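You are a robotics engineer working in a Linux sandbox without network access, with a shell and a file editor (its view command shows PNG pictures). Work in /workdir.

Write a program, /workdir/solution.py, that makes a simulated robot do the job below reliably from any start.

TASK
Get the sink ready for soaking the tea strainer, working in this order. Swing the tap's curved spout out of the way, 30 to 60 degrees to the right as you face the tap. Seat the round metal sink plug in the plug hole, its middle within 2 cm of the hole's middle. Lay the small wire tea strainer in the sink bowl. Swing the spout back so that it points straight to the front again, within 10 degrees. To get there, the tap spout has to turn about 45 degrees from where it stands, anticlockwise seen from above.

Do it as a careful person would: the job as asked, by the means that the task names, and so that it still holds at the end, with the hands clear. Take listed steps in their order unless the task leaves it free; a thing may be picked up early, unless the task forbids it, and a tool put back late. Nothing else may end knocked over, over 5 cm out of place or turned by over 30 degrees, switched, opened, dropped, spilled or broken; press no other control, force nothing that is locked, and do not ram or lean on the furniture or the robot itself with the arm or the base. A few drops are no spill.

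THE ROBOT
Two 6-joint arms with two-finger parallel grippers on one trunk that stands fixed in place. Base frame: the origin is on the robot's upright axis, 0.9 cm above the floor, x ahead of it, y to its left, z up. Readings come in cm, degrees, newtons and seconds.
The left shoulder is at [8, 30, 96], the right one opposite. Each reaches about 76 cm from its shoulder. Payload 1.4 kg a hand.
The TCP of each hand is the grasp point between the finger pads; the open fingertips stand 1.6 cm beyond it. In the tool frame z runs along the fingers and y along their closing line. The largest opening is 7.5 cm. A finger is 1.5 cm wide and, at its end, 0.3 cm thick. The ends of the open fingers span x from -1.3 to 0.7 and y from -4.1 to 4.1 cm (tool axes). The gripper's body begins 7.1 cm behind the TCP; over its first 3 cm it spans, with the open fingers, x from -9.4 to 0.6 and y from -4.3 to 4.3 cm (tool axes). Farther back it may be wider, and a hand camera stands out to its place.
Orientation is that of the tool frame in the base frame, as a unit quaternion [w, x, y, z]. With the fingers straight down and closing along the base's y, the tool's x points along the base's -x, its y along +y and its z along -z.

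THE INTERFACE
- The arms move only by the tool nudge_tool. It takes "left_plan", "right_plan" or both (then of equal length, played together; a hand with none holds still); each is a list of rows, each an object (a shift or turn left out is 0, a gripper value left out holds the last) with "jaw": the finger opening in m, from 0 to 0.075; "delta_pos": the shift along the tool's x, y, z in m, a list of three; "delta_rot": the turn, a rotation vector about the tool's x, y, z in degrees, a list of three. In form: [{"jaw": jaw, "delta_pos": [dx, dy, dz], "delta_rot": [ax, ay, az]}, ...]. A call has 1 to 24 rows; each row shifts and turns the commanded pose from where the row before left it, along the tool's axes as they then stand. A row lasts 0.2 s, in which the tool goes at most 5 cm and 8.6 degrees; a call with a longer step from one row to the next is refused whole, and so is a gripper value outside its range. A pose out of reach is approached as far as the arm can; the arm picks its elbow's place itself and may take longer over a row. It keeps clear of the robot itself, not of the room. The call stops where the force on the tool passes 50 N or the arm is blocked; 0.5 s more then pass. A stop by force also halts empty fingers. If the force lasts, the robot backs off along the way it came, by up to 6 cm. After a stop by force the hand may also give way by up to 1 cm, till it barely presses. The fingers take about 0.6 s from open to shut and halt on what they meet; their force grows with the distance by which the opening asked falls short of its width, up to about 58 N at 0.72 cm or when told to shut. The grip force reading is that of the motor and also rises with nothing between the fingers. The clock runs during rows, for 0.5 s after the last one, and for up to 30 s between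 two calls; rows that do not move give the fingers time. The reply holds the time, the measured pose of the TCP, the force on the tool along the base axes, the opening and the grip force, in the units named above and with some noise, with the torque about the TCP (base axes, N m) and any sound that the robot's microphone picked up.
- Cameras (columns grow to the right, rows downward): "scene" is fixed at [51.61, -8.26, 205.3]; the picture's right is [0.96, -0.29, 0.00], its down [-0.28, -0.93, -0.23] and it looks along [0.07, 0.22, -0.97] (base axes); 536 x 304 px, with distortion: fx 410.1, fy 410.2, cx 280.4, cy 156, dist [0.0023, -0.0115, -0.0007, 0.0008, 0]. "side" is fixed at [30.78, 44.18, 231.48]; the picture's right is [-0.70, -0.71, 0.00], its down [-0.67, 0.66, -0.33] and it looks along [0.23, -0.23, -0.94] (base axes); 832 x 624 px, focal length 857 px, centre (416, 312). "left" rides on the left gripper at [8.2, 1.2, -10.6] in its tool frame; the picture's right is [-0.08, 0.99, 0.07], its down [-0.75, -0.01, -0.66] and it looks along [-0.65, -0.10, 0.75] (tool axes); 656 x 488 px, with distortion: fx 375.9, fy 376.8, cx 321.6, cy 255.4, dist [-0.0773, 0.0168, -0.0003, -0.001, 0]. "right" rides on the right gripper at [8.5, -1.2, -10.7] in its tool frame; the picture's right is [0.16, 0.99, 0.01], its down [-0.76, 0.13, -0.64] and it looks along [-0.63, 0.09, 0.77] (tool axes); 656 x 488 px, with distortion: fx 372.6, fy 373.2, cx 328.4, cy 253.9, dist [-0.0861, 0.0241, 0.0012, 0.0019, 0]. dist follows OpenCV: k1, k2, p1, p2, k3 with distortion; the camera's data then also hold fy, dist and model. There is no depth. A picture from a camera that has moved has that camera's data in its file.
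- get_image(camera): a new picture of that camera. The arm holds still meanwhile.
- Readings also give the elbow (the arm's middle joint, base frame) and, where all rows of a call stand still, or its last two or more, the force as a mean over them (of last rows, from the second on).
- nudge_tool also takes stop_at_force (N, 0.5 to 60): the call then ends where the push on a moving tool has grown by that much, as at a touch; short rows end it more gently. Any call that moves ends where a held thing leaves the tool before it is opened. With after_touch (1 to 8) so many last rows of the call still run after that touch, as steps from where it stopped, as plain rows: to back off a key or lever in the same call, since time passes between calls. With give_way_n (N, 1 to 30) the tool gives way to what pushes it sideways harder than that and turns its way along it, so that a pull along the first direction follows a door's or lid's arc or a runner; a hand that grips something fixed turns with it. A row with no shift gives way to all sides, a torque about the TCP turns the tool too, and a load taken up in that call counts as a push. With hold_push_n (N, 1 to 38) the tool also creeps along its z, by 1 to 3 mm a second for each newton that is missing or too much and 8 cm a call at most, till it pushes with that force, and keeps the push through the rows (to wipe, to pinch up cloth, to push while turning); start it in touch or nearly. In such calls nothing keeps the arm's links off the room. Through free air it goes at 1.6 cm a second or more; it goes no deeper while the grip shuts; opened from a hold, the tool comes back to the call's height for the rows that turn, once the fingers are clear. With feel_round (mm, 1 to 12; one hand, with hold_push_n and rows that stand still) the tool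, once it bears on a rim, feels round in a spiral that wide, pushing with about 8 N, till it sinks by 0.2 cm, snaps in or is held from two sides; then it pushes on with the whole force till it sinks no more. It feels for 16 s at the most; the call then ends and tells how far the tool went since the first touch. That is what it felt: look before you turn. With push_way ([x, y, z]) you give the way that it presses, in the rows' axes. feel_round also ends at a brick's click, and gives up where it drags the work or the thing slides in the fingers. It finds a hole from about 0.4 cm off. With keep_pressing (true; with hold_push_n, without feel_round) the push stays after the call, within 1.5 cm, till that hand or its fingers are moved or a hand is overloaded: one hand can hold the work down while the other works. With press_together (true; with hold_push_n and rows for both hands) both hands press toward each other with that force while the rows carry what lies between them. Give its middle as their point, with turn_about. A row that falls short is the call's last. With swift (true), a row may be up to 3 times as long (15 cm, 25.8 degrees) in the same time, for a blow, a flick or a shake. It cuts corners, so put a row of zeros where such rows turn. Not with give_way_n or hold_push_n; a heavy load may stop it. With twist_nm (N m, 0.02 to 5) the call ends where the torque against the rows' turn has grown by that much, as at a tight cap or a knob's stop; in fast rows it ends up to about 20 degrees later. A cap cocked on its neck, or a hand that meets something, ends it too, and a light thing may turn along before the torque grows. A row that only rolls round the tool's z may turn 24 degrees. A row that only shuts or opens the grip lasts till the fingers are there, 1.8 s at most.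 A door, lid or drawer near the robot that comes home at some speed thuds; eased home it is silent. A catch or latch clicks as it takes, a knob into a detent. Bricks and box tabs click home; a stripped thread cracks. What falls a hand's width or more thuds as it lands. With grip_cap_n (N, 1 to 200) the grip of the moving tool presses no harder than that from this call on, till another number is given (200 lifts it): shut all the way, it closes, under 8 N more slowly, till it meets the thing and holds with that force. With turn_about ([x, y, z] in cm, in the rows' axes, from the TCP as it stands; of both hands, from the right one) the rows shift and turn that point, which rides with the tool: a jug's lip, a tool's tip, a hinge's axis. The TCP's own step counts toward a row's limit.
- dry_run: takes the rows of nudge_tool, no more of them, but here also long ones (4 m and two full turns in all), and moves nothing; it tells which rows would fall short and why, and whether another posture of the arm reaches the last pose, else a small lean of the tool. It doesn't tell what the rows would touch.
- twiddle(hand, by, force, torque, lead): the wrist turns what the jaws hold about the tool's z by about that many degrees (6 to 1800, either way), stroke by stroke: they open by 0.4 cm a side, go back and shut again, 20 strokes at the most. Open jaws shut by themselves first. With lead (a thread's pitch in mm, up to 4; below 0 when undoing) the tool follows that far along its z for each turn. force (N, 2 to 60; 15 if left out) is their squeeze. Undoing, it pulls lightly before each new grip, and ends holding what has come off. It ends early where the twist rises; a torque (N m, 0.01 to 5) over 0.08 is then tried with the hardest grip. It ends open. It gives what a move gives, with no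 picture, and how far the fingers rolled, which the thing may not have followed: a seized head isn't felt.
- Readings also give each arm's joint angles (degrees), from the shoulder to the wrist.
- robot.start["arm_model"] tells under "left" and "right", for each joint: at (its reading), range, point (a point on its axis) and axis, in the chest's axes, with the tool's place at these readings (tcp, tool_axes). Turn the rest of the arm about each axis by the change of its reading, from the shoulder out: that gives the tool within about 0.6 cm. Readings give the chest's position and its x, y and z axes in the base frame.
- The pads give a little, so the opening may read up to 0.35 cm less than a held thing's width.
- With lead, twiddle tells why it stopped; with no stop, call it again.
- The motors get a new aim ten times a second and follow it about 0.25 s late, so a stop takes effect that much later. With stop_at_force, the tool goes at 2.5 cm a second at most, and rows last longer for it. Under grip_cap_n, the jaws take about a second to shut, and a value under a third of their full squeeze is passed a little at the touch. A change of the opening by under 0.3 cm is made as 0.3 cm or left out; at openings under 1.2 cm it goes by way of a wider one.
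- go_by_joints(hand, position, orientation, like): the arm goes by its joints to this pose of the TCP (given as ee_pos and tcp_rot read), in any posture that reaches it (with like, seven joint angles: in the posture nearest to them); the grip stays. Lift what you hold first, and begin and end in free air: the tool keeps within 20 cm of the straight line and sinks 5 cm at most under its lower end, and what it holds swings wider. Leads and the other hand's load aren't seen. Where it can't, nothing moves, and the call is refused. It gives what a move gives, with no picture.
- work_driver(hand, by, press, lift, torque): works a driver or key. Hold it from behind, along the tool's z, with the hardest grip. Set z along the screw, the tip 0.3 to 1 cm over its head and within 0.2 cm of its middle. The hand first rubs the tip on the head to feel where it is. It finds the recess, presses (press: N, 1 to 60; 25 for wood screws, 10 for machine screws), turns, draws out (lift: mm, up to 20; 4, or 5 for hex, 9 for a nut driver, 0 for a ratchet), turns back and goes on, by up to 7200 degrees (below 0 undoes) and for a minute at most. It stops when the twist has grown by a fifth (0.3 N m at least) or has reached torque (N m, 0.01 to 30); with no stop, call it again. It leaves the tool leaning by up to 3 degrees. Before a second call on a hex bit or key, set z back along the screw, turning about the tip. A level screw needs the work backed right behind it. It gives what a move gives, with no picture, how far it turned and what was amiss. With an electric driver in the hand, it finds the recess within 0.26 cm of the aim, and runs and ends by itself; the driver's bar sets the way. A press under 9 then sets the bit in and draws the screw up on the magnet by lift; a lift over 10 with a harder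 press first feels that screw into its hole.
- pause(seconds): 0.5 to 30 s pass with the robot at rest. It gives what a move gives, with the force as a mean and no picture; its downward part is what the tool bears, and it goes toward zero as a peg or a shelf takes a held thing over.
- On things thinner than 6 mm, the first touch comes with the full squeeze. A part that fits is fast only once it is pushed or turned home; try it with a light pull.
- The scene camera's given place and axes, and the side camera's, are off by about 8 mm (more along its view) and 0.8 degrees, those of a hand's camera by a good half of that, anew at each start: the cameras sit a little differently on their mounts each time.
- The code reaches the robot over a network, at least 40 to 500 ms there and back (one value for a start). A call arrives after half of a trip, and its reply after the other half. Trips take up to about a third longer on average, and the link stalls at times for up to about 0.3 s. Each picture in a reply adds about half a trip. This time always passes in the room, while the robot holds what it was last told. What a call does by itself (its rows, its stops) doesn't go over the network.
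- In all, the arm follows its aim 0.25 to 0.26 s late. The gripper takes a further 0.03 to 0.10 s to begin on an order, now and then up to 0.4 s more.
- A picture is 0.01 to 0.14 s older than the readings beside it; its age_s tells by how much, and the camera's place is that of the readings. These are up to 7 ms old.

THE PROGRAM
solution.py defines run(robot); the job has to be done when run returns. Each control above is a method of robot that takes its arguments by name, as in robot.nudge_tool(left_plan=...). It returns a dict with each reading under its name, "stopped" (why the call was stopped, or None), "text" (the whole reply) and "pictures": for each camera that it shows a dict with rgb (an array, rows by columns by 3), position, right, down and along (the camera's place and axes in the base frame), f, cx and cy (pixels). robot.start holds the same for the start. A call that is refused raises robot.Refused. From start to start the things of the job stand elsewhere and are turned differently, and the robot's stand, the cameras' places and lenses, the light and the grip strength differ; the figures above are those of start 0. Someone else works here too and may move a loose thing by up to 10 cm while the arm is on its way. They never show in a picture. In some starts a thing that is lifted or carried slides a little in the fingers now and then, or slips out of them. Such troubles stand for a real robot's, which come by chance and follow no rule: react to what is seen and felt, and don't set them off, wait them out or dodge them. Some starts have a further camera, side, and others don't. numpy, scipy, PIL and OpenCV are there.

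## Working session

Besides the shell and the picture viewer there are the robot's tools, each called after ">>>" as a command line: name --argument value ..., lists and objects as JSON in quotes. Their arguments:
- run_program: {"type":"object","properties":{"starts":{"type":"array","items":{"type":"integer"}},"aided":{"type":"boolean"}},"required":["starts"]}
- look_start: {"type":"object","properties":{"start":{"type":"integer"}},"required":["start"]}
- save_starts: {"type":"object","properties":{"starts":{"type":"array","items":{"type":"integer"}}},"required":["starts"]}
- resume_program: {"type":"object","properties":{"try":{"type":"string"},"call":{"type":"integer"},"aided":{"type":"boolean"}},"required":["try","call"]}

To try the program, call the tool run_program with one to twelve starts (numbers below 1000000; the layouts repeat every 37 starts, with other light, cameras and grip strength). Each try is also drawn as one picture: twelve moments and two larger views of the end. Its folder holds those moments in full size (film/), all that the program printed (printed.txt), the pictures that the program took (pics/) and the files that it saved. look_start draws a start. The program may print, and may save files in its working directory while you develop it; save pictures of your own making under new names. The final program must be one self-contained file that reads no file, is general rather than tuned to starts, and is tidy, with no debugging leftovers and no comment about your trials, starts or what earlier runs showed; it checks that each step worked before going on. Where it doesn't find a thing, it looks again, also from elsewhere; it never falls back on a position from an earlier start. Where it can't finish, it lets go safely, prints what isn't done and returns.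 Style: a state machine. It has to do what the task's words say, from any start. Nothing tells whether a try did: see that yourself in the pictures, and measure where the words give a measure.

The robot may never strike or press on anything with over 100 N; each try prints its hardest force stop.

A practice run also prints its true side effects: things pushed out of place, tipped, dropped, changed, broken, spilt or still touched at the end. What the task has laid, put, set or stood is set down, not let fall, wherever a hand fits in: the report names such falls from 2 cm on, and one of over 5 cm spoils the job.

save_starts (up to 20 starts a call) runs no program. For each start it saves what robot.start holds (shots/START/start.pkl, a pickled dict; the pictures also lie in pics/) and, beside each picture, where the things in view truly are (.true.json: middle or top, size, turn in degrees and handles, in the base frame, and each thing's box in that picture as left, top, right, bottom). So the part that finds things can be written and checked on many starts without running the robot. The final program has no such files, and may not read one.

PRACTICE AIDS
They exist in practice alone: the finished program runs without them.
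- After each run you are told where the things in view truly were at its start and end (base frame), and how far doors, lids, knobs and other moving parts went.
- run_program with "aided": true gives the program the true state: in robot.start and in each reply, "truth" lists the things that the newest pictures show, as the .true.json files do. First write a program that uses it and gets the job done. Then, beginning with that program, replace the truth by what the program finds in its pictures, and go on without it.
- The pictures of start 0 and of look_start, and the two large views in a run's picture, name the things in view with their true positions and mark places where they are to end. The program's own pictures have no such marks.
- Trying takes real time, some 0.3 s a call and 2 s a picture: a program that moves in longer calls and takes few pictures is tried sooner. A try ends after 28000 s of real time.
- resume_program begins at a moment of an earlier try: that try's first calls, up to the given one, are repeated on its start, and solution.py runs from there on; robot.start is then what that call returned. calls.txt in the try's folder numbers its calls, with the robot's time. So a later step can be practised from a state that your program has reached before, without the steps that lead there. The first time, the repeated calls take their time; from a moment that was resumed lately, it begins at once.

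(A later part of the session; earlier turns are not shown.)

View /workdir/tmp/m.png

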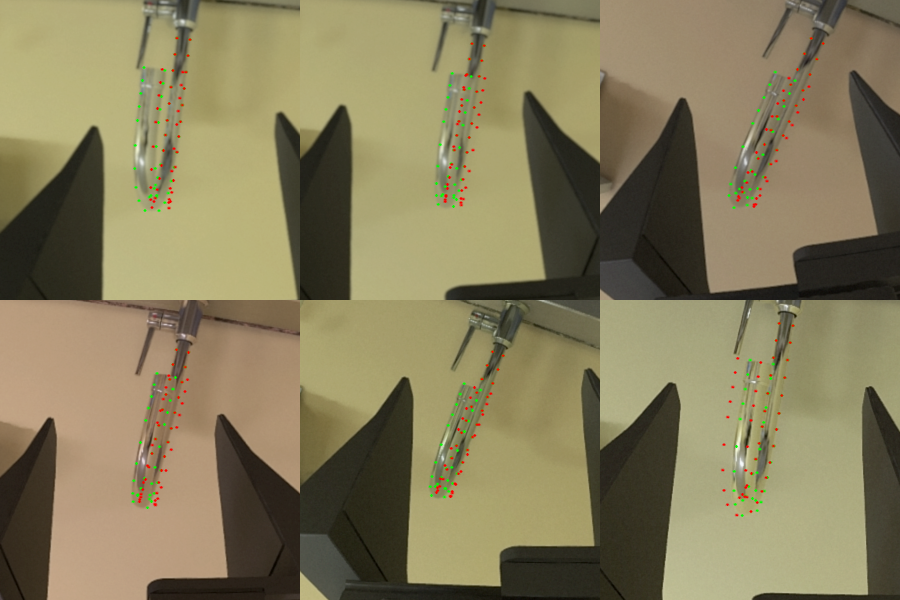

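```bash
cd /workdir && wc -l src/* && cat build.sh && cat src/a_geom.py src/b_view.py src/c_room.py
```

```text
  162 src/a_geom.py
  189 src/b_view.py
   99 src/c_room.py
  337 src/d_arm.py
  116 src/e_find.py
  127 src/f_things.py
  190 src/g_plan.py
  322 src/h_job.py
   23 src/x1.py
   32 src/x2.py
   23 src/x3.py
   13 src/x4.py
   25 src/x5.py
   30 src/x_common.py
   73 src/x_dev.py
    3 src/x_noside.py
 1764 total
#!/bin/sh
# build.sh [extra dev files]: no argument = the clean program
cd /workdir; cat src/[a-w]_*.py > solution.py
for f in "$@"; do cat src/$f.py >> solution.py; done
python -c "import solution"
from collections import Counter
from dataclasses import dataclass
from enum import Enum, auto
from itertools import chain

import cv2
import numpy as np
from scipy import ndimage
from scipy.sparse import csgraph
from scipy.spatial import KDTree
from scipy.spatial.transform import Rotation


# ---------------------------------------------------------------- geometry (cm, radians)

def unit(v):
    v = np.asarray(v, float)
    return v / np.maximum(np.linalg.norm(v, axis=-1, keepdims=True), 1e-12)


def turn(axis, angle):
    """Rotation matrices about one axis, for one angle or many."""
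    return Rotation.from_rotvec(np.multiply.outer(angle, unit(axis))).as_matrix()


def pose(rot=np.eye(3), pos=(0, 0, 0)):
    rot, pos = np.asarray(rot, float), np.asarray(pos, float)
    out = np.zeros(np.broadcast_shapes(rot.shape[:-2], pos.shape[:-1]) + (4, 4))
    out[..., :3, :3], out[..., :3, 3], out[..., 3, 3] = rot, pos, 1
    return out


def inverse(frame):
    return np.linalg.inv(frame)


def carry(frame, points):
    return np.asarray(points, float) @ frame[:3, :3].T + frame[:3, 3]


def shifted(frame, by):
    return pose(frame[..., :3, :3], frame[..., :3, 3] + np.asarray(by, float))


def rotvec(rot):
    return Rotation.from_matrix(rot).as_rotvec()


def small_pose(six):
    return pose(Rotation.from_rotvec(six[..., 3:]).as_matrix(), six[..., :3])


def between(first, last, shares):
    """Poses on the straight way from one pose to another."""
    shares = np.asarray(shares, float)[:, None]
    swing = rotvec(first[:3, :3].T @ last[:3, :3])
    rots = first[:3, :3] @ Rotation.from_rotvec(shares * swing).as_matrix()
    return pose(rots, first[:3, 3] + shares * (last[:3, 3] - first[:3, 3]))


def gap(first, last):
    """Distance (cm) and angle (degrees) between two poses."""
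    return (np.linalg.norm(last[:3, 3] - first[:3, 3]),
            np.degrees(np.linalg.norm(rotvec(first[:3, :3].T @ last[:3, :3]))))


def grid(*axes):
    return np.stack([a.ravel() for a in np.meshgrid(*axes, indexing="ij")], 1).astype(float)


X, Y, Z = np.eye(3)


def level_pose(x, y, z, yaw):
    return pose(turn(Z, yaw), np.stack(np.broadcast_arrays(x, y, z), -1))


def attitude(yaw, pitch, lean=0.0):
    """Tool rotations: the fingers pitched out from straight down toward yaw, their closing line leaned off level."""
    return turn(Z, yaw) @ turn(Y, -pitch) @ np.diag([-1.0, 1, -1]) @ turn(X, lean)


def bearing(direction):
    return np.arctan2(direction[..., 1], direction[..., 0])


def backed(tools, back, up):
    """Tool poses drawn back along the fingers and raised."""
    return shifted(tools, up * Z - back * tools[..., :3, 2])


class Kinematics:
    """One arm: a yaw, three pitches, a wrist yaw and a roll, read from the robot's own arm model."""

    USED = [0, 1, 3, 4, 5, 6]

    def __init__(self, model, chest):
        self.at = np.radians(model["at"])[self.USED]
        self.limits = np.radians(model["range"])[self.USED]
        self.axes = unit(np.array(model["axis"])[self.USED])
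        self.points = np.array(model["point"])[self.USED] + chest
        tool_rot = Rotation.from_matrix(np.array(model["tool_axes"]).T).as_matrix()
        self.tool = pose(tool_rot, np.array(model["tcp"]) + chest)
        foot, shoulder, elbow, wrist, yaw_point, roll_point = self.points
        centre = roll_point + self.axes[5] * ((yaw_point - roll_point) @ self.axes[5])
        self.foot = foot
        self.centre_in_tool = carry(inverse(self.tool), centre)
        ahead = np.cross(self.axes[1], Z)
        self.heading = np.arctan2(ahead[1], ahead[0])
        self.shoulder = np.array([(shoulder - foot) @ ahead, shoulder[2]])
        spans = np.array([elbow - shoulder, wrist - elbow, centre - wrist])
        self.lengths = np.hypot(spans @ ahead, spans[:, 2])
        self.pitches = np.arctan2(spans @ ahead, spans[:, 2]) % (2 * np.pi)
        self.limits[2, 0] = self.at[2] - (self.pitches[1] - self.pitches[0]) + 0.03

    def links(self, joints):
        """How each link has moved from the model's posture: (postures, 6, 4, 4)."""
        joints = np.atleast_2d(joints)
        frames, frame = [], np.eye(4)
        for k in range(6):
            rot = turn(self.axes[k], joints[:, k] - self.at[k])
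            frame = frame @ pose(rot, self.points[k] - rot @ self.points[k])
            frames.append(frame)
        return np.stack(frames, 1)

    def forward(self, joints):
        return self.links(joints)[:, 5] @ self.tool

    def solve(self, tools):
        """Elbow-up joints for tool poses, and whether the arm is long enough for them."""
        tools = tools.reshape(-1, 4, 4)
        rot = tools[:, :3, :3]
        centre = rot @ self.centre_in_tool + tools[:, :3, 3]
        ahead = unit((centre - self.foot) * [1, 1, 0])
        hand = np.arctan2((rot[:, :, 2] * ahead).sum(1), rot[:, 2, 2])
        upper, fore, last = self.lengths
        out = ((centre - self.foot) * ahead).sum(1) - self.shoulder[0] - last * np.sin(hand)
        up = centre[:, 2] - self.shoulder[1] - last * np.cos(hand)
        span = np.hypot(out, up)
        bend = np.arccos(np.clip((span ** 2 - upper ** 2 - fore ** 2) / (2 * upper * fore), -1, 1))
        first = np.arctan2(out, up) - np.arctan2(fore * np.sin(bend), upper + fore * np.cos(bend))
        pitches = np.stack([first, first + bend, hand], 1) - self.pitches
        change = np.zeros((len(tools), 6))
        change[:, 0] = (np.arctan2(ahead[:, 1], ahead[:, 0]) - self.heading) * self.axes[0, 2]
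        change[:, 1:4] = np.diff(pitches, axis=1, prepend=0)
        arm = turn(self.axes[0], change[:, 0]) @ turn(self.axes[1], pitches[:, 2])
        rest = arm.transpose(0, 2, 1) @ rot @ self.tool[:3, :3].T
        for k, probe in ((4, self.axes[5]), (5, self.axes[4])):
            moved = rest @ probe
            change[:, k] = np.arctan2(moved @ np.cross(self.axes[k], probe), moved @ probe)
            rest = turn(self.axes[k], -change[:, k]) @ rest
        middle = self.limits.mean(1)
        joints = (self.at + change - middle + np.pi) % (2 * np.pi) - np.pi + middle
        return joints, span < upper + fore

    def levers(self, joints):
        """How fast the TCP rises with each joint, in each posture."""
        heights = [self.forward(joints + step)[:, 2, 3] for step in 1e-4 * np.eye(6)]
        return (heights - self.forward(joints)[:, 2, 3]).T / 1e-4

    def room(self, joints):
        return np.minimum(joints - self.limits[:, 0], self.limits[:, 1] - joints).min(-1)


# ---------------------------------------------------------------- pictures

class View:
    """A picture with its lens; frame takes the camera's axes (right, down, along) to the world's."""

    def __init__(self, picture):
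        self.rgb = np.ascontiguousarray(picture["rgb"], np.uint8)
        self.height, self.width = self.rgb.shape[:2]
        axes = np.array([picture["right"], picture["down"], picture["along"]], float).T
        self.frame = pose(Rotation.from_matrix(axes).as_matrix(), picture["position"])
        self.focal = np.array([picture["f"], picture.get("fy", picture["f"])], float)
        self.centre = np.array([picture["cx"], picture["cy"]], float)
        self.dist = np.array(picture.get("dist", np.zeros(5)), float)

    def project(self, points, frame=None):
        """Pixels of world points; those far out of view land off the picture."""
        frame = self.frame if frame is None else frame
        local = (np.asarray(points, float) - frame[:3, 3]) @ frame[:3, :3]
        depth = np.maximum(local[..., 2], 1e-3)
        x, y = local[..., 0] / depth, local[..., 1] / depth
        k1, k2, p1, p2, k3 = self.dist
        r2 = np.minimum(x * x + y * y, 3.0)
        gain = 1 + r2 * (k1 + r2 * (k2 + r2 * k3))
        near = r2 < 3.0
        u = x * gain + near * (2 * p1 * x * y + p2 * (r2 + 2 * x * x))
        v = y * gain + near * (p1 * (r2 + 2 * y * y) + 2 * p2 * x * y)
        return np.clip(np.stack([u, v], -1) * self.focal + self.centre, -2e4, 2e4)

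    def rays(self, pixels, frame=None):
        frame = self.frame if frame is None else frame
        pixels = np.asarray(pixels, float)
        flat = ((pixels - self.centre) / self.focal).reshape(-1, 1, 2)
        flat = cv2.undistortPoints(flat, np.eye(3), self.dist).reshape(pixels.shape)
        return unit(np.concatenate([flat, np.ones_like(flat[..., :1])], -1)) @ frame[:3, :3].T

    def on_level(self, pixels, height, frame=None):
        """Where the pixels' rays meet a level plane."""
        eye = (self.frame if frame is None else frame)[:3, 3]
        rays = self.rays(pixels, frame)
        return eye + rays * ((height - eye[2]) / np.minimum(rays[..., 2:], -1e-3))

    def inside(self, pixels, border=2):
        return ((pixels[..., 0] >= border) & (pixels[..., 0] <= self.width - 1 - border)
                & (pixels[..., 1] >= border) & (pixels[..., 1] <= self.height - 1 - border))


def sample(image, pixels):
    """Bilinear values of an image at any array of pixels; zero outside."""
    flat = np.asarray(pixels, np.float32).reshape(-1, 2)
    padded = np.zeros((-(-max(len(flat), 1) // 1024) * 1024, 2), np.float32)
    padded[:len(flat)] = flat
    values = cv2.remap(image, padded.reshape(-1, 1024, 2), None, cv2.INTER_LINEAR)
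    return values.reshape((-1,) + image.shape[2:])[:len(flat)].reshape(np.shape(pixels)[:-1] + image.shape[2:])


def blur(image, sigma):
    return cv2.GaussianBlur(image, (0, 0), sigma) if sigma else image


def strokes(*lines):
    """An outline: rows of a point and the direction of its line."""
    return np.concatenate([np.c_[line, unit(np.gradient(line, axis=0))] for line in lines])


def circle(radius, height, count=72, centre=(0, 0, 0), span=(0, 2 * np.pi)):
    angles = span[0] + (span[1] - span[0]) * (np.arange(count) + 0.5) / count
    return np.c_[radius * np.cos(angles), radius * np.sin(angles), np.full(count, height)] + centre


def tube_sides(line, radius, eye):
    """The two silhouettes of a tube round a line, as seen from eye."""
    sideways = unit(np.cross(np.gradient(line, axis=0), line - eye))
    return line + radius * sideways, line - radius * sideways


def moved(frame, outline):
    return np.c_[carry(frame, outline[:, :3]), outline[:, 3:] @ frame[:3, :3].T]


class Edges:
    """The directions of a picture's edges, free of brightness and colour, for matching outlines."""

    def __init__(self, view, hidden=None):
        self.view = view
        self.open = np.ones(view.rgb.shape[:2], np.float32) if hidden is None else np.float32(~hidden)
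        image = blur(np.log(view.rgb.astype(np.float32) + 25), 0.7)
        gx, gy = cv2.Scharr(image, -1, 1, 0) / 32, cv2.Scharr(image, -1, 0, 1) / 32
        energy = (gx * gx + gy * gy).sum(2)
        doubled = np.dstack([(gx * gx - gy * gy).sum(2), 2 * (gx * gy).sum(2)])
        grain = np.percentile(blur(energy, 2)[self.open > 0], 15)
        field = doubled * (self.open / (0.5 * energy + blur(energy, 2.5) + 3 * grain + 1e-4))[..., None]
        self.fields = {0: field - blur(field, 9) * self.open[..., None]}
        scatter = blur(energy, 2) - np.linalg.norm(blur(doubled, 2), axis=2)
        self.speckle = self.open * scatter / (scatter + 0.1 * blur(energy, 2) + 4 * grain + 1e-4)

    def field(self, soft):
        if soft not in self.fields:
            self.fields[soft] = blur(self.fields[0], soft) * np.float32(np.hypot(soft, 1.2) / 1.2)
        return self.fields[soft]

    def trace(self, outline, frames):
        """Pixels and unit normals of an outline that stands at frames."""
        rots = np.swapaxes(frames[..., :3, :3], -1, -2)
        points = outline[:, :3] @ rots + frames[..., None, :3, 3]
        pixels = self.view.project(points)
        along = unit(self.view.project(points + 0.02 * outline[:, 3:] @ rots) - pixels)
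        return pixels, along[..., ::-1] * (1, -1)

    def response(self, pixels, normals, soft=0):
        found = sample(self.field(soft), pixels)
        nx, ny = normals[..., 0], normals[..., 1]
        return found[..., 0] * (nx * nx - ny * ny) + found[..., 1] * 2 * nx * ny

    def match(self, outline, frames, soft=0):
        """How much of an outline lies on edges at each of the frames: 0 by chance, 1 at best."""
        frames = frames.reshape(-1, 4, 4)
        scores = []
        for part in np.array_split(frames, 1 + len(frames) * len(outline) // 100000):
            stretches = ndimage.uniform_filter1d(self.response(*self.trace(outline, part), soft), 5, axis=1)
            scores.append(np.tanh(stretches / 0.45).mean(1))
        return np.concatenate(scores)

    def speckle_at(self, points, frames):
        """The mean speckle at a thing's points, for each of its frames."""
        placed = points @ np.swapaxes(frames[:, :3, :3], 1, 2) + frames[:, None, :3, 3]
        return sample(self.speckle, self.view.project(placed)).mean(1)

    def shown(self, outline, frame, spacing=0.0):
        """The part of an outline that is in the picture and not behind the hand, thinned to a spacing in pixels."""
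        pixels = self.view.project(carry(frame, outline[:, :3]))
        keep = self.view.inside(pixels) & (sample(self.open, pixels) > 0.5)
        outline, pixels = outline[keep], pixels[keep]
        if spacing and len(outline):
            run = np.cumsum(np.minimum(np.linalg.norm(np.diff(pixels, axis=0, prepend=0), axis=1), spacing))
            outline = outline[np.diff(run // spacing, prepend=-1) > 0]
        return outline

    def settle(self, outline, place, spread, start=None, reaches=(4, 3, 2, 2, 1.5, 1.5, 1.2, 1.2)):
        """Draws an outline onto the nearest edges. place turns parameters into its frame; spread is their prior."""
        spread = np.asarray(spread, float)
        values = np.zeros(len(spread)) if start is None else np.array(start, float)
        if len(outline) < 10:
            return values
        for reach in reaches:
            pixels, normals = self.trace(outline, place(values))
            offsets = np.arange(-2.5 * reach, 2.5 * reach + 0.01, 0.5)
            profile = self.response(pixels[:, None] + offsets[:, None] * normals[:, None], normals[:, None])
            profile = np.minimum(profile, ndimage.uniform_filter1d(profile, 5, axis=0))
            pull = np.maximum(profile, 0) ** 3 * np.exp(-0.5 * (offsets / reach) ** 2)
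            miss = pull @ offsets / (pull.sum(1) + 1e-9)
            trust = pull.sum(1) / (pull.sum(1) + 0.25) / reach ** 2
            slopes = self.slopes(outline, place, spread, values)
            normal = slopes.T * trust @ slopes + np.eye(len(spread))
            values += 1.3 * spread * np.linalg.solve(normal, slopes.T * trust @ miss - values / spread)
        return values

    def search(self, outline, place, spread, seeds=None, softs=(6, 4, 2.5, 1.5), bonus=None, width=20):
        """Finds an outline from coarse to fine, following several guesses; gives the best parameters and score."""
        spread, random = np.asarray(spread, float), np.random.default_rng(0)
        if len(outline) < 20:
            return 0 * spread, 0.0

        def score(trials, soft, part):
            frames = place(trials)
            return (self.match(part, frames, soft) - 0.002 * ((trials / spread) ** 2).sum(1)
                    + (bonus(frames, max(soft, 1.5)) if bonus else 0))

        trials = random.normal(0, spread, (200 * width, len(spread))) if seeds is None else seeds
        slopes = self.slopes(outline, place, spread, 0 * spread)
        sparse = outline[::1 + len(outline) // 150]
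        for soft in softs:
            scatter = np.linalg.cholesky(inverse(slopes.T @ slopes / len(slopes) / (0.5 * soft) ** 2
                                                 + 4 * np.eye(len(spread))))
            kept = trials[best_apart(trials / spread @ inverse(scatter).T, score(trials, soft, sparse), 1.5, width)]
            steps = random.normal(0, 1, (len(kept), 60, len(spread))) @ scatter.T * spread
            trials = np.r_[kept, (kept[:, None] + steps).reshape(-1, len(spread))]
        kept = trials[best_apart(trials / spread @ inverse(scatter).T, score(trials, 1, sparse), 2, 5)]
        fits = np.array([self.settle(outline, place, spread, start, (2.5, 2, 2, 1.5, 1.5, 1.2, 1.2)) for start in kept])
        fits = np.r_[fits, kept]
        scores = score(fits, 0, outline)
        return fits[scores.argmax()], scores.max()

    def slopes(self, outline, place, spread, values):
        """How far each point of an outline moves across its line, in pixels, for one spread of each parameter."""
        pixels, normals = self.trace(outline, place(values))
        nudged = self.trace(outline, place(values + 0.01 * np.diag(spread)))[0]
        return ((nudged - pixels) * normals).sum(2).T * 100


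# ---------------------------------------------------------------- the sink unit's shape
# Sink frame: origin in the middle of the bowl's floor, x toward the tap, y to the left, z up.

COUNTER, RIM = 17.0, 17.3
FRONT, BACK, LEFT_WALL = -31.5, 30.4, 42.5
HOLE = np.array([3.0, 0.0, 0.0])
TAP = np.array([23.5, 0.0, 0.0])
SPOUT_REACH, SPOUT_BEND, SPOUT_MOUTH, SPOUT_RADIUS = 19.0, 42.8, 37.4, 1.05
DRAIN_RINGS = ((4.56, 0.0), (3.05, 0.0), (2.03, 0.2))
PLUG_RADIUS = 3.38
PLUG_SPHERES = np.r_[np.c_[circle(2.8, 0.6, 8), np.full(8, 0.6)], [(0, 0, 1.7, 1.1)]]
STRAINER_SPHERES = np.r_[np.c_[circle(2.3, -1.0, 6), np.full(6, 1.4)], [(0, 0, -2.0, 1.9), (4.2, 0, -0.2, 0.6)],
                         grid((-6, -8.5, -11, -13.6), (-0.5, 0.5), [-0.1], [0.4])]
STRAINER_FEET = np.array([(-14.1, 0, -0.3), (-14.1, 0, 0.05), (3.5, 0, 0.05), (-0.9, 0, -3.8)])
UPRIGHT = pose(turn(Y, np.radians(-13.8)), (0, 0, 3.9))
OVERTURNED = pose(turn(X, np.pi), (0, 0, 0.15))


def box_distance(points, centre, half, corner=0.0):
    """Signed distance to a box with rounded corners, in as many dimensions as centre has."""
    over = np.abs(points[..., :len(centre)] - centre) - half + corner
    return np.linalg.norm(np.maximum(over, 0), axis=-1) + np.minimum(over.max(-1), 0) - corner


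def level_under(points):
    return np.where(box_distance(points, (0, 0), (18.45, 22.97), 4.85) < 0, 0.0, COUNTER)


def spout_line(angle):
    """The middle line of the spout from its foot to its mouth, swung anticlockwise by angle."""
    bend = np.linspace(0, np.pi, 25)
    rise, drop = np.linspace(27, SPOUT_BEND - 1, 12), np.linspace(SPOUT_BEND - 0.7, SPOUT_MOUTH, 8)
    out = np.r_[0 * rise, SPOUT_REACH / 2 * (1 - np.cos(bend)), 0 * drop + SPOUT_REACH]
    up = np.r_[rise, SPOUT_BEND + SPOUT_REACH / 2 * np.sin(bend), drop]
    return TAP + np.outer(out, turn(Z, angle) @ -X) + np.outer(up, Z)


def spout_distance(points, angle):
    local = (points - TAP) @ turn(Z, angle)
    out, side, up = -local[..., 0], local[..., 1], local[..., 2]
    arc = np.hypot(out - SPOUT_REACH / 2, up - SPOUT_BEND) - SPOUT_REACH / 2
    mouth = np.hypot(out - SPOUT_REACH, np.maximum(SPOUT_MOUTH - up, 0))
    return np.hypot(np.where(up > SPOUT_BEND, arc, mouth), side) - SPOUT_RADIUS - 0.2


def room_distance(points):
    """Distance to the counter, the bowl, the walls, the shelf and the tap's body with its lever."""
    x, y, z = points[..., 0], points[..., 1], points[..., 2]
    beside = np.maximum(-box_distance(points, (0, 0), (17.3, 21.8), 4.5), FRONT - x)
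    above = z - np.where(np.abs(y) < 27.5, RIM, COUNTER)
    top = np.hypot(np.maximum(beside, 0), np.maximum(above, 0)) + np.minimum(np.maximum(beside, above), 0)
    floor = np.maximum(z, FRONT - 4 - x)
    column = np.hypot(np.hypot(x - TAP[0], y), np.maximum(z - SPOUT_BEND, 0)) - 2.5
    lever = box_distance(points, (TAP[0], -4, 25), (2.5, 4, 9))
    shelf = box_distance(points, (20, -80, 76), (12, 60, 16))
    return np.min([top, floor, column, lever, shelf, BACK - x, LEFT_WALL - y], 0)


def arm_spheres(kin):
    """Spheres that cover the arm in the model's posture: rows of link, x, y, z, radius."""
    _, shoulder, elbow, wrist = kin.points[:4]
    across, rows = kin.axes[1], []
    centre = carry(kin.tool, kin.centre_in_tool)
    tube = turn(across, np.arctan2(6, 24.5)) @ unit(wrist - elbow)
    motor = unit(kin.points[4] - centre)
    rows += [(1, *(shoulder + share * (elbow - shoulder)), 3.7) for share in (0.5, 0.67, 0.84, 1)]
    for side in (-1.2, 1.2):
        rows += [(2, *(wrist - back * tube + side * across), 1.8 if back else 3.0) for back in np.arange(0, 21, 2.5)]
    rows += [(3, *(centre + out * motor), 3.5) for out in (4, 7)]
    rows += [(3, *((centre + wrist) / 2), 3.8), (4, *centre, 3.2)]
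    hand = [(-4.4, 0, -13, 3.0), (-4.4, 0, -10, 3.0)]
    hand += [(x, y, z, 1.2) for x, y, z in grid((-8.4, -4.4, -0.4), (-3.4, 3.4), (-9, -6.8))]
    rows += [(5, *carry(kin.tool, row[:3]), row[3]) for row in hand]
    return np.array(rows)


def camera_spheres(camera):
    """The hand camera and its stalk in the tool frame: rows of x, y, z, radius."""
    cube = camera[:3, 3] - 2.0 * camera[:3, 2]
    root = np.array([-2.0, 0.0, cube[2]])
    return np.array([(*cube, 1.8)] + [(*(root + share * (cube - root)), 0.8) for share in (0.3, 0.5, 0.7)])


def finger_spheres(opening, tips=True):
    shape = [(-4.0, 0.7, -3.0, 0.8), (-0.4, 1.3, -5.3, 1.2), (-5.5, 1.3, -5.3, 1.2)]
    if tips:
        shape += [(-0.2, 0.15, 1.2, 0.4), (-0.1, 0.3, -1.2, 0.7), (-2.5, 0.3, -1.2, 0.5)]
    return np.array([(x, side * (opening / 2 + y), z, r) for x, y, z, r in shape for side in (-1, 1)])


def placed_spheres(frame, spheres):
    return np.c_[carry(frame, spheres[:, :3]), spheres[:, 3]]


def spheres_distance(points, spheres):
    distance, nearest = KDTree(spheres[:, :3]).query(points)
    return distance - spheres[nearest, 3]
```

```bash
cd /workdir && cat src/d_arm.py
```

```text
# ---------------------------------------------------------------- moving

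WIDE = 7.5


class Setback(Exception):
    """A step did not work out and may be tried again."""


class World:
    """What is known of the room: the sink's frame, the spout's angle and spheres round loose things."""

    def __init__(self):
        self.sink = None
        self.spout = 0.0
        self.loose = {}

    def loose_distance(self, points, ignore=()):
        return np.min([np.full(points.shape[:-1], np.inf)]
                      + [spheres_distance(points, spheres) for name, spheres in self.loose.items()
                         if name not in ignore and len(spheres)], 0)

    def distance(self, points, ignore=()):
        distance = np.minimum(room_distance(points), self.loose_distance(points, ignore))
        return distance if "spout" in ignore else np.minimum(distance, spout_distance(points, self.spout))


def leg(first, last):
    return np.linspace(first, last, int(np.abs(last - first).max() / 0.02) + 2)


def shortest_way(nodes, free):
    """Free postures from the first node to the second by way of the others, or None."""
    cost = np.linalg.norm((nodes[:, None] - nodes) * [5, 4, 3, 2, 2, 1], axis=2) + 0.3
    for _ in range(3000):
        total, toward_goal = csgraph.dijkstra(cost, indices=1, return_predecessors=True)
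        if not np.isfinite(total[0]):
            break
        way, node = [nodes[:1]], 0
        while node != 1:
            step = toward_goal[node]
            way.append(leg(nodes[node], nodes[step])[1:])
            if not (free(way[-1][::6]).all() and free(way[-1]).all()):
                cost[node, step] = cost[step, node] = np.inf
                break
            node = step
        else:
            return np.concatenate(way)
    return None


class Arm:
    """One arm with its camera. Poses are in the sink frame unless they are called measured or commanded.

    The readings differ from the truth by errors in the sink's pose (6), the joints (6) and the hand (6),
    which a Kalman filter learns from the sink's outline in each picture.
    """

    DOUBT = np.r_[1.8, 1.8, 1.5, np.radians([0.3, 0.3, 1.2, 0.4, 0.5, 0.3, 1.8, 1.5, 2.5]),
                  0.35, 0.35, 0.35, np.radians([0.35, 0.35, 0.35])]
    FRICTION = np.radians([0.15, 0.7, 0.4, 0.2, 0.2, 0.1])
    STIFFNESS = np.array([8000, 8000, 8000, 2000, 1000, 1000])
    TUCKED = np.radians([0, -22, 108, 84, 90, 0])

    def __init__(self, robot, side, world):
        self.robot, self.side, self.world = robot, side, world
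        self.kin = Kinematics(robot.start["arm_model"][side], np.array(robot.start["chest position"]))
        self.read(robot.start)
        self.commanded, self.looked_from = self.measured, self.joints
        self.jaw, self.way_out = WIDE, None
        self.lens = View(robot.start["pictures"][side])
        self.mount = inverse(self.measured) @ self.lens.frame
        self.camera = fit_camera(robot.start["pictures"][side], self.mount, self.opening)
        self.body = arm_spheres(self.kin)
        self.load = np.zeros((0, 4))
        self.errors, self.doubt = np.zeros(18), np.diag(self.DOUBT ** 2)
        self.poor_eyes = []
        self.random = np.random.default_rng(0)

    def read(self, reply):
        w, x, y, z = reply[self.side + "_tcp_rot"]
        self.measured = pose(Rotation.from_quat([x, y, z, w]).as_matrix(), reply[self.side + "_ee_pos"])
        self.joints = np.radians(reply[self.side + "_joint angles"])[Kinematics.USED]
        self.opening = reply[self.side + "_width"]
        self.force = np.array(reply[self.side + "_ft_force"])
        self.reply = reply

    def to_sink(self, errors=None):
        errors = self.errors if errors is None else errors
        return inverse(self.world.sink @ small_pose(errors[..., :6]))

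    def tool_at(self, joints, errors=None):
        errors = self.errors if errors is None else errors
        return self.to_sink(errors) @ self.kin.forward(joints + errors[..., 6:12]) @ small_pose(errors[..., 12:])

    @property
    def tool(self):
        return (self.tool_at(self.joints) @ inverse(self.kin.forward(self.joints)))[0] @ self.measured

    @property
    def foot(self):
        return carry(self.to_sink(), self.kin.foot)

    def solve(self, tools):
        """The joint readings at which the tool truly has these poses, and their room (below 0: out of reach)."""
        joints, reached = self.kin.solve(inverse(self.to_sink()) @ tools @ inverse(small_pose(self.errors[12:])))
        joints = joints - self.errors[6:12]
        return joints, np.where(reached, self.kin.room(joints), -1.0)

    def postures(self, tools):
        """Joint readings for tool poses; where one can't be had, the fingers are pitched farther out until it can."""
        tools = np.reshape(tools, (-1, 4, 4))
        across = np.cross(tools[-1, :3, 3] - self.foot, Z)
        joints, room = self.solve(tools)
        for angle in np.radians(np.arange(1.5, 31, 1.5)):
            short = room < 0.015
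            if not short.any():
                return joints
            joints[short], room[short] = self.solve(pose(turn(across, angle) @ tools[short, :3, :3], tools[short, :3, 3]))
        raise Setback(f"the {self.side} arm does not reach")

    def look(self):
        """Takes a picture and learns from it where the hand is; gives its edges and the sink's score."""
        view = View(self.robot.get_image(camera=self.side)["pictures"][self.side])
        self.measured = view.frame @ inverse(self.mount)
        kept = np.r_[np.ones(12), np.full(6, np.exp(-np.linalg.norm(self.joints - self.looked_from) / 1.5))]
        self.looked_from, self.errors = self.joints, kept * self.errors
        self.doubt = np.outer(kept, kept) * self.doubt + np.diag((1 - kept ** 2) * self.DOUBT ** 2)
        nudged = inverse(self.tool_at(self.joints)) @ self.tool_at(self.joints, self.errors + 1e-4 * np.eye(18))
        effect = np.c_[nudged[:, :3, 3], rotvec(nudged[:, :3, :3])].T / 1e-4
        scatter, tool = np.linalg.cholesky(effect @ self.doubt @ effect.T), self.tool

        def place(values):
            return tool @ inverse(tool @ small_pose(values @ scatter.T))

        view.frame = tool @ self.camera
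        edges = Edges(view, hand_mask(view, self.camera, self.opening))
        values, score, firmness = fit_sink(edges, place, np.ones(6))
        if score > 0.3:
            gain = self.doubt @ effect.T @ inverse(scatter).T
            share = firmness @ inverse(firmness + np.eye(6))
            self.errors = self.errors + gain @ share @ values
            self.doubt = self.doubt - gain @ share @ gain.T
            view.frame = self.tool @ self.camera
        return edges, score

    def learn_sink_from(self, other):
        self.errors[:6], self.doubt[:6, :6] = other.errors[:6], 2 * other.doubt[:6, :6]

    def look_out(self):
        """Draws the hand up and in, and gives a coarse view from there of what lies ahead, in the base frame."""
        lookout = self.kin.forward(np.radians([0, -35, 105, 70, 90, 0]))[0]
        raised = pose(self.measured[:3, :3], (*self.measured[:2, 3], max(self.measured[2, 3], 100)))
        self.play([raised, *between(raised, lookout, np.linspace(0.1, 1, 10))])
        picture = self.robot.get_image(camera=self.side)["pictures"][self.side]
        smaller = {name: picture[name] / 2 for name in ("f", "fy", "cx", "cy") if name in picture}
        return View({**picture, **smaller, "rgb": cv2.pyrDown(np.uint8(picture["rgb"]))})

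    def holds(self):
        return len(self.load) > 0 and self.opening > 0.1

    def note_place(self):
        points, radii = self.spheres(self.joints)
        self.world.loose[self.side] = np.c_[points[0], radii + 2]

    def spheres(self, joints, opening=None):
        """Spheres round the arm in each posture. Given an opening, the parts that are meant to touch are left out."""
        fingers = np.r_[finger_spheres(self.jaw), self.load] if opening is None else finger_spheres(opening, tips=False)
        hand = placed_spheres(self.kin.tool, np.r_[camera_spheres(self.camera), fingers])
        rows = np.r_[self.body, np.c_[np.full(len(hand), 5), hand]]
        links = (self.to_sink() @ self.kin.links(joints + self.errors[6:12]))[:, :, :3]
        points = np.empty((len(links), len(rows), 3))
        for link in range(1, 6):
            on = rows[:, 0] == link
            points[:, on] = (links[:, link] @ np.c_[rows[on, 1:4], np.ones(on.sum())].T).transpose(0, 2, 1)
        return points, rows[:, 4]

    def clearance(self, joints, ignore=(), opening=None):
        points, radii = self.spheres(joints, opening)
        return (self.world.distance(points, (self.side, *ignore)) - radii).min(1)

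    def strain(self, tools, ignore, opening=4.5):
        """What poses cost for lying near the room or the joints' limits; infinite where they can't be had."""
        joints, room = self.solve(tools)
        cost, fine = np.full(len(room), np.inf), room > 0.04
        if fine.any():
            clearance = self.clearance(joints[fine], ignore, opening)
            cost[fine] = np.interp(clearance, (0.2, 0.6, 1.0, 1.7, 2.7), (13, 6, 3, 1, 0), left=np.inf)
        return cost + 100 * np.maximum(0.2 - room, 0) ** 2 + 12 * np.maximum(0.75 - joints[:, 2], 0) ** 2

    def route(self, goal, margin):
        """Postures that lead from here to the goal through free air; a load stays over the counter or the bowl."""
        ends = np.array([self.joints, goal])
        end_tools = self.kin.forward(ends)
        end_room = self.clearance(ends)
        brink = min(FRONT + 10, self.tool_at(ends)[:, 0, 3].min() - 2) if len(self.load) else -np.inf

        def free(joints):
            away = np.linalg.norm(self.kin.forward(joints)[:, None, :3, 3] - end_tools[:, :3, 3], axis=2)
            needed = np.minimum(margin, (end_room - 0.3 + 0.15 * away).min(1))
            return (self.clearance(joints) >= needed) & (self.tool_at(joints)[:, 0, 3] > brink)

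        near = np.repeat(end_tools, 600, 0)
        widths = self.random.uniform(0.2, 1, (len(near), 1))
        swings = Rotation.from_rotvec(widths * self.random.normal(0, 0.45, (len(near), 3))).as_matrix()
        shifts = widths * self.random.uniform((-16, -12, 0), (10, 12, 34), (len(near), 3))
        vias, reached = self.kin.solve(pose(swings @ near[:, :3, :3], near[:, :3, 3] + shifts))
        vias = self.random.permutation(vias[reached & (self.kin.room(vias) > 0.06)])
        way = shortest_way(np.r_[ends, vias[free(vias)][:140]], free)
        if way is None:
            raise Setback(f"no free way for the {self.side} arm")
        for _ in range(25):
            first, last = np.sort(self.random.choice(len(way), 2, replace=False))
            shortcut = leg(way[first], way[last])
            if free(shortcut).all():
                way = np.r_[way[:first], shortcut, way[last + 1:]]
        return way

    def play(self, aims, rest=1, **options):
        """Runs the tool through commanded poses, with the fingers at jaw."""
        rows, last = [], self.commanded
        for aim in list(aims) + [aims[-1]] * rest:
            far, angle = gap(last, aim)
            count = max(1, int(np.ceil(max(far / 4.5, angle / 8))))
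            for step in between(last, aim, np.arange(1, count + 1) / count):
                delta = inverse(last) @ step
                rows.append(({"delta_pos": (delta[:3, 3] / 100).tolist(), "jaw": self.jaw / 100,
                              "delta_rot": np.degrees(rotvec(delta[:3, :3])).tolist()}, step))
                last = step
        for first in range(0, len(rows), 24):
            plan, steps = zip(*rows[first:first + 24])
            reply = self.robot.nudge_tool(**{self.side + "_plan": list(plan)}, **options)
            self.read(reply)
            self.commanded = steps[-1]
            if reply["stopped"] or "commanded pose is now" in reply["text"]:
                self.commanded = self.measured
                raise Setback(f"the {self.side} arm was stopped: {reply['stopped']}")

    def set_jaw(self, opening, **options):
        self.jaw = opening
        self.play([self.commanded], rest=3, **options)

    def glide(self, *goals, pace=1.5, push=0):
        """Moves straight through poses, aiming ahead by as much as the soft joints trail their command.

        With push (N), the joints are wound up to press straight down that hard meanwhile.
        """
        way = [self.tool]
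        for goal in goals:
            far, angle = gap(way[-1], goal)
            count = max(1, int(np.ceil(max(far / pace, angle / (3 * pace)))))
            way += list(between(way[-1], goal, np.arange(1, count + 1) / count))
        here = self.kin.solve(self.measured)[0]
        joints, aims = np.r_[here, self.postures(way[1:])], []
        lag = np.clip(self.kin.solve(self.commanded)[0] - here, -0.045, 0.045)[0]
        for posture, step in zip(joints, np.diff(joints, axis=0, prepend=here)):
            lag += np.clip(step / 0.012, -1, 1) * np.maximum(self.FRICTION - np.sign(step) * lag, 0)
            aims.append(posture + lag)
        if push:
            pushes = push * np.r_[0.25, 0.5, 0.75, 1, np.ones(len(aims)), 0.7, 0.35, 0]
            aims = np.array([aims[0]] * 4 + aims + [aims[-1]] * 3)
            aims -= pushes[:, None] * self.kin.levers(aims) / self.STIFFNESS
        self.play(self.kin.forward(np.clip(aims, *self.kin.limits.T)))

    def settle(self, goal, within=0.25, pace=1.0):
        for _ in range(4):
            self.glide(goal, pace=pace)
            if gap(self.tool, goal)[0] < within:
                break

    def travel(self, joints, pace=3.5, margin=2.5):
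        """Goes to a posture through free air, the slower the nearer it comes to anything."""
        postures = self.route(joints, margin)
        way, paces = self.kin.forward(postures), np.clip(0.5 * self.clearance(postures), 1.3, pace)
        aims, last = [], self.commanded
        for step, following, most in zip(way[1:-1], way[2:], paces[2:]):
            far, angle = gap(last, following)
            if far > most or angle > 2.2 * most:
                aims.append(step)
                last = step
        self.play(aims + [way[-1]])

    def park(self):
        """Draws the hand in to the shoulder, high up and to the side where there is room."""
        outward = -np.sign(self.kin.foot[1]) * np.radians([35, 20, 50, 5, -10, -25])
        postures = self.TUCKED + np.outer(outward, np.eye(6)[0])
        self.travel(postures[np.minimum(self.clearance(postures), 9).argmax()])

    def grasp(self, tool, way_in, force):
        """Comes in to a pose from an offset (back, up) and shuts the fingers there."""
        self.way_out = (self.jaw, way_in)
        self.settle(backed(tool, *way_in), 0.35)
        self.settle(tool, 0.3)
        self.set_jaw(0, grip_cap_n=force)

    def release(self):
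        """Opens the fingers, but not so far that they wedge in anything, and leaves the way they came."""
        (jaw, (back, up)), self.way_out, self.load = self.way_out, None, self.load[:0]
        shut = self.opening
        self.set_jaw(jaw)
        if self.opening < jaw - 0.4:
            self.set_jaw((shut + self.opening) / 2)
        self.glide(backed(self.tool, 1.9 * back, 1.9 * up))

    def viewpoint(self, points, distance, way):
        """A posture in which the hand camera shows the points from about that far, looking about that way."""
        middle = points.mean(0)
        ahead = carry(self.world.sink, middle) - self.kin.foot
        yaw = self.kin.at[0] + (bearing(ahead) - self.kin.heading) * self.kin.axes[0, 2]
        centre = np.array([yaw, 0.3, 1.35, 0.8, np.pi / 2, 0])
        joints = centre + self.random.uniform(-1, 1, (40000, 6)) * (0.7, 0.9, 0.75, 0.65, 0.8, 1.6)
        cameras = self.tool_at(joints) @ self.camera
        sight = middle - cameras[:, :3, 3]
        local = (points - cameras[:, None, :3, 3]) @ cameras[:, :3, :3]
        covered = np.pad(hand_mask(self.lens, self.camera, self.jaw)[1:-1, 1:-1], 1, constant_values=True)
        freedom = np.float32(np.minimum(ndimage.distance_transform_edt(~covered) / 30, 1))
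        shown = sample(freedom, self.lens.project(local, np.eye(4)))
        scores = (unit(sight) @ way - 2 * np.abs(np.log(np.linalg.norm(sight, axis=1) / distance))
                  - 0.15 * np.abs(joints - self.joints).sum(1) - 0.15 * np.abs(joints - centre)[:, 4:].sum(1))
        for eye in self.poor_eyes:
            scores -= 0.3 * np.maximum(8 - np.linalg.norm(cameras[:, :3, 3] - eye, axis=1), 0)
        best = np.argsort(-scores - 6 * shown.mean(1))[:2500]
        best = best[self.clearance(joints[best]) > 3.5]
        if not len(best):
            raise Setback(f"no viewpoint for the {self.side} hand")
        scores = [scores[k] + 6 * (shown[k] * in_sight(points, cameras[k, :3, 3])).mean() for k in best]
        return joints[best[np.argmax(scores)]]

    def inspect(self, points, distance, way):
        self.jaw = WIDE
        self.travel(self.viewpoint(points, distance, way))
        return self.look()

    def shun_viewpoint(self):
        self.poor_eyes.append((self.tool @ self.camera)[:3, 3])
```

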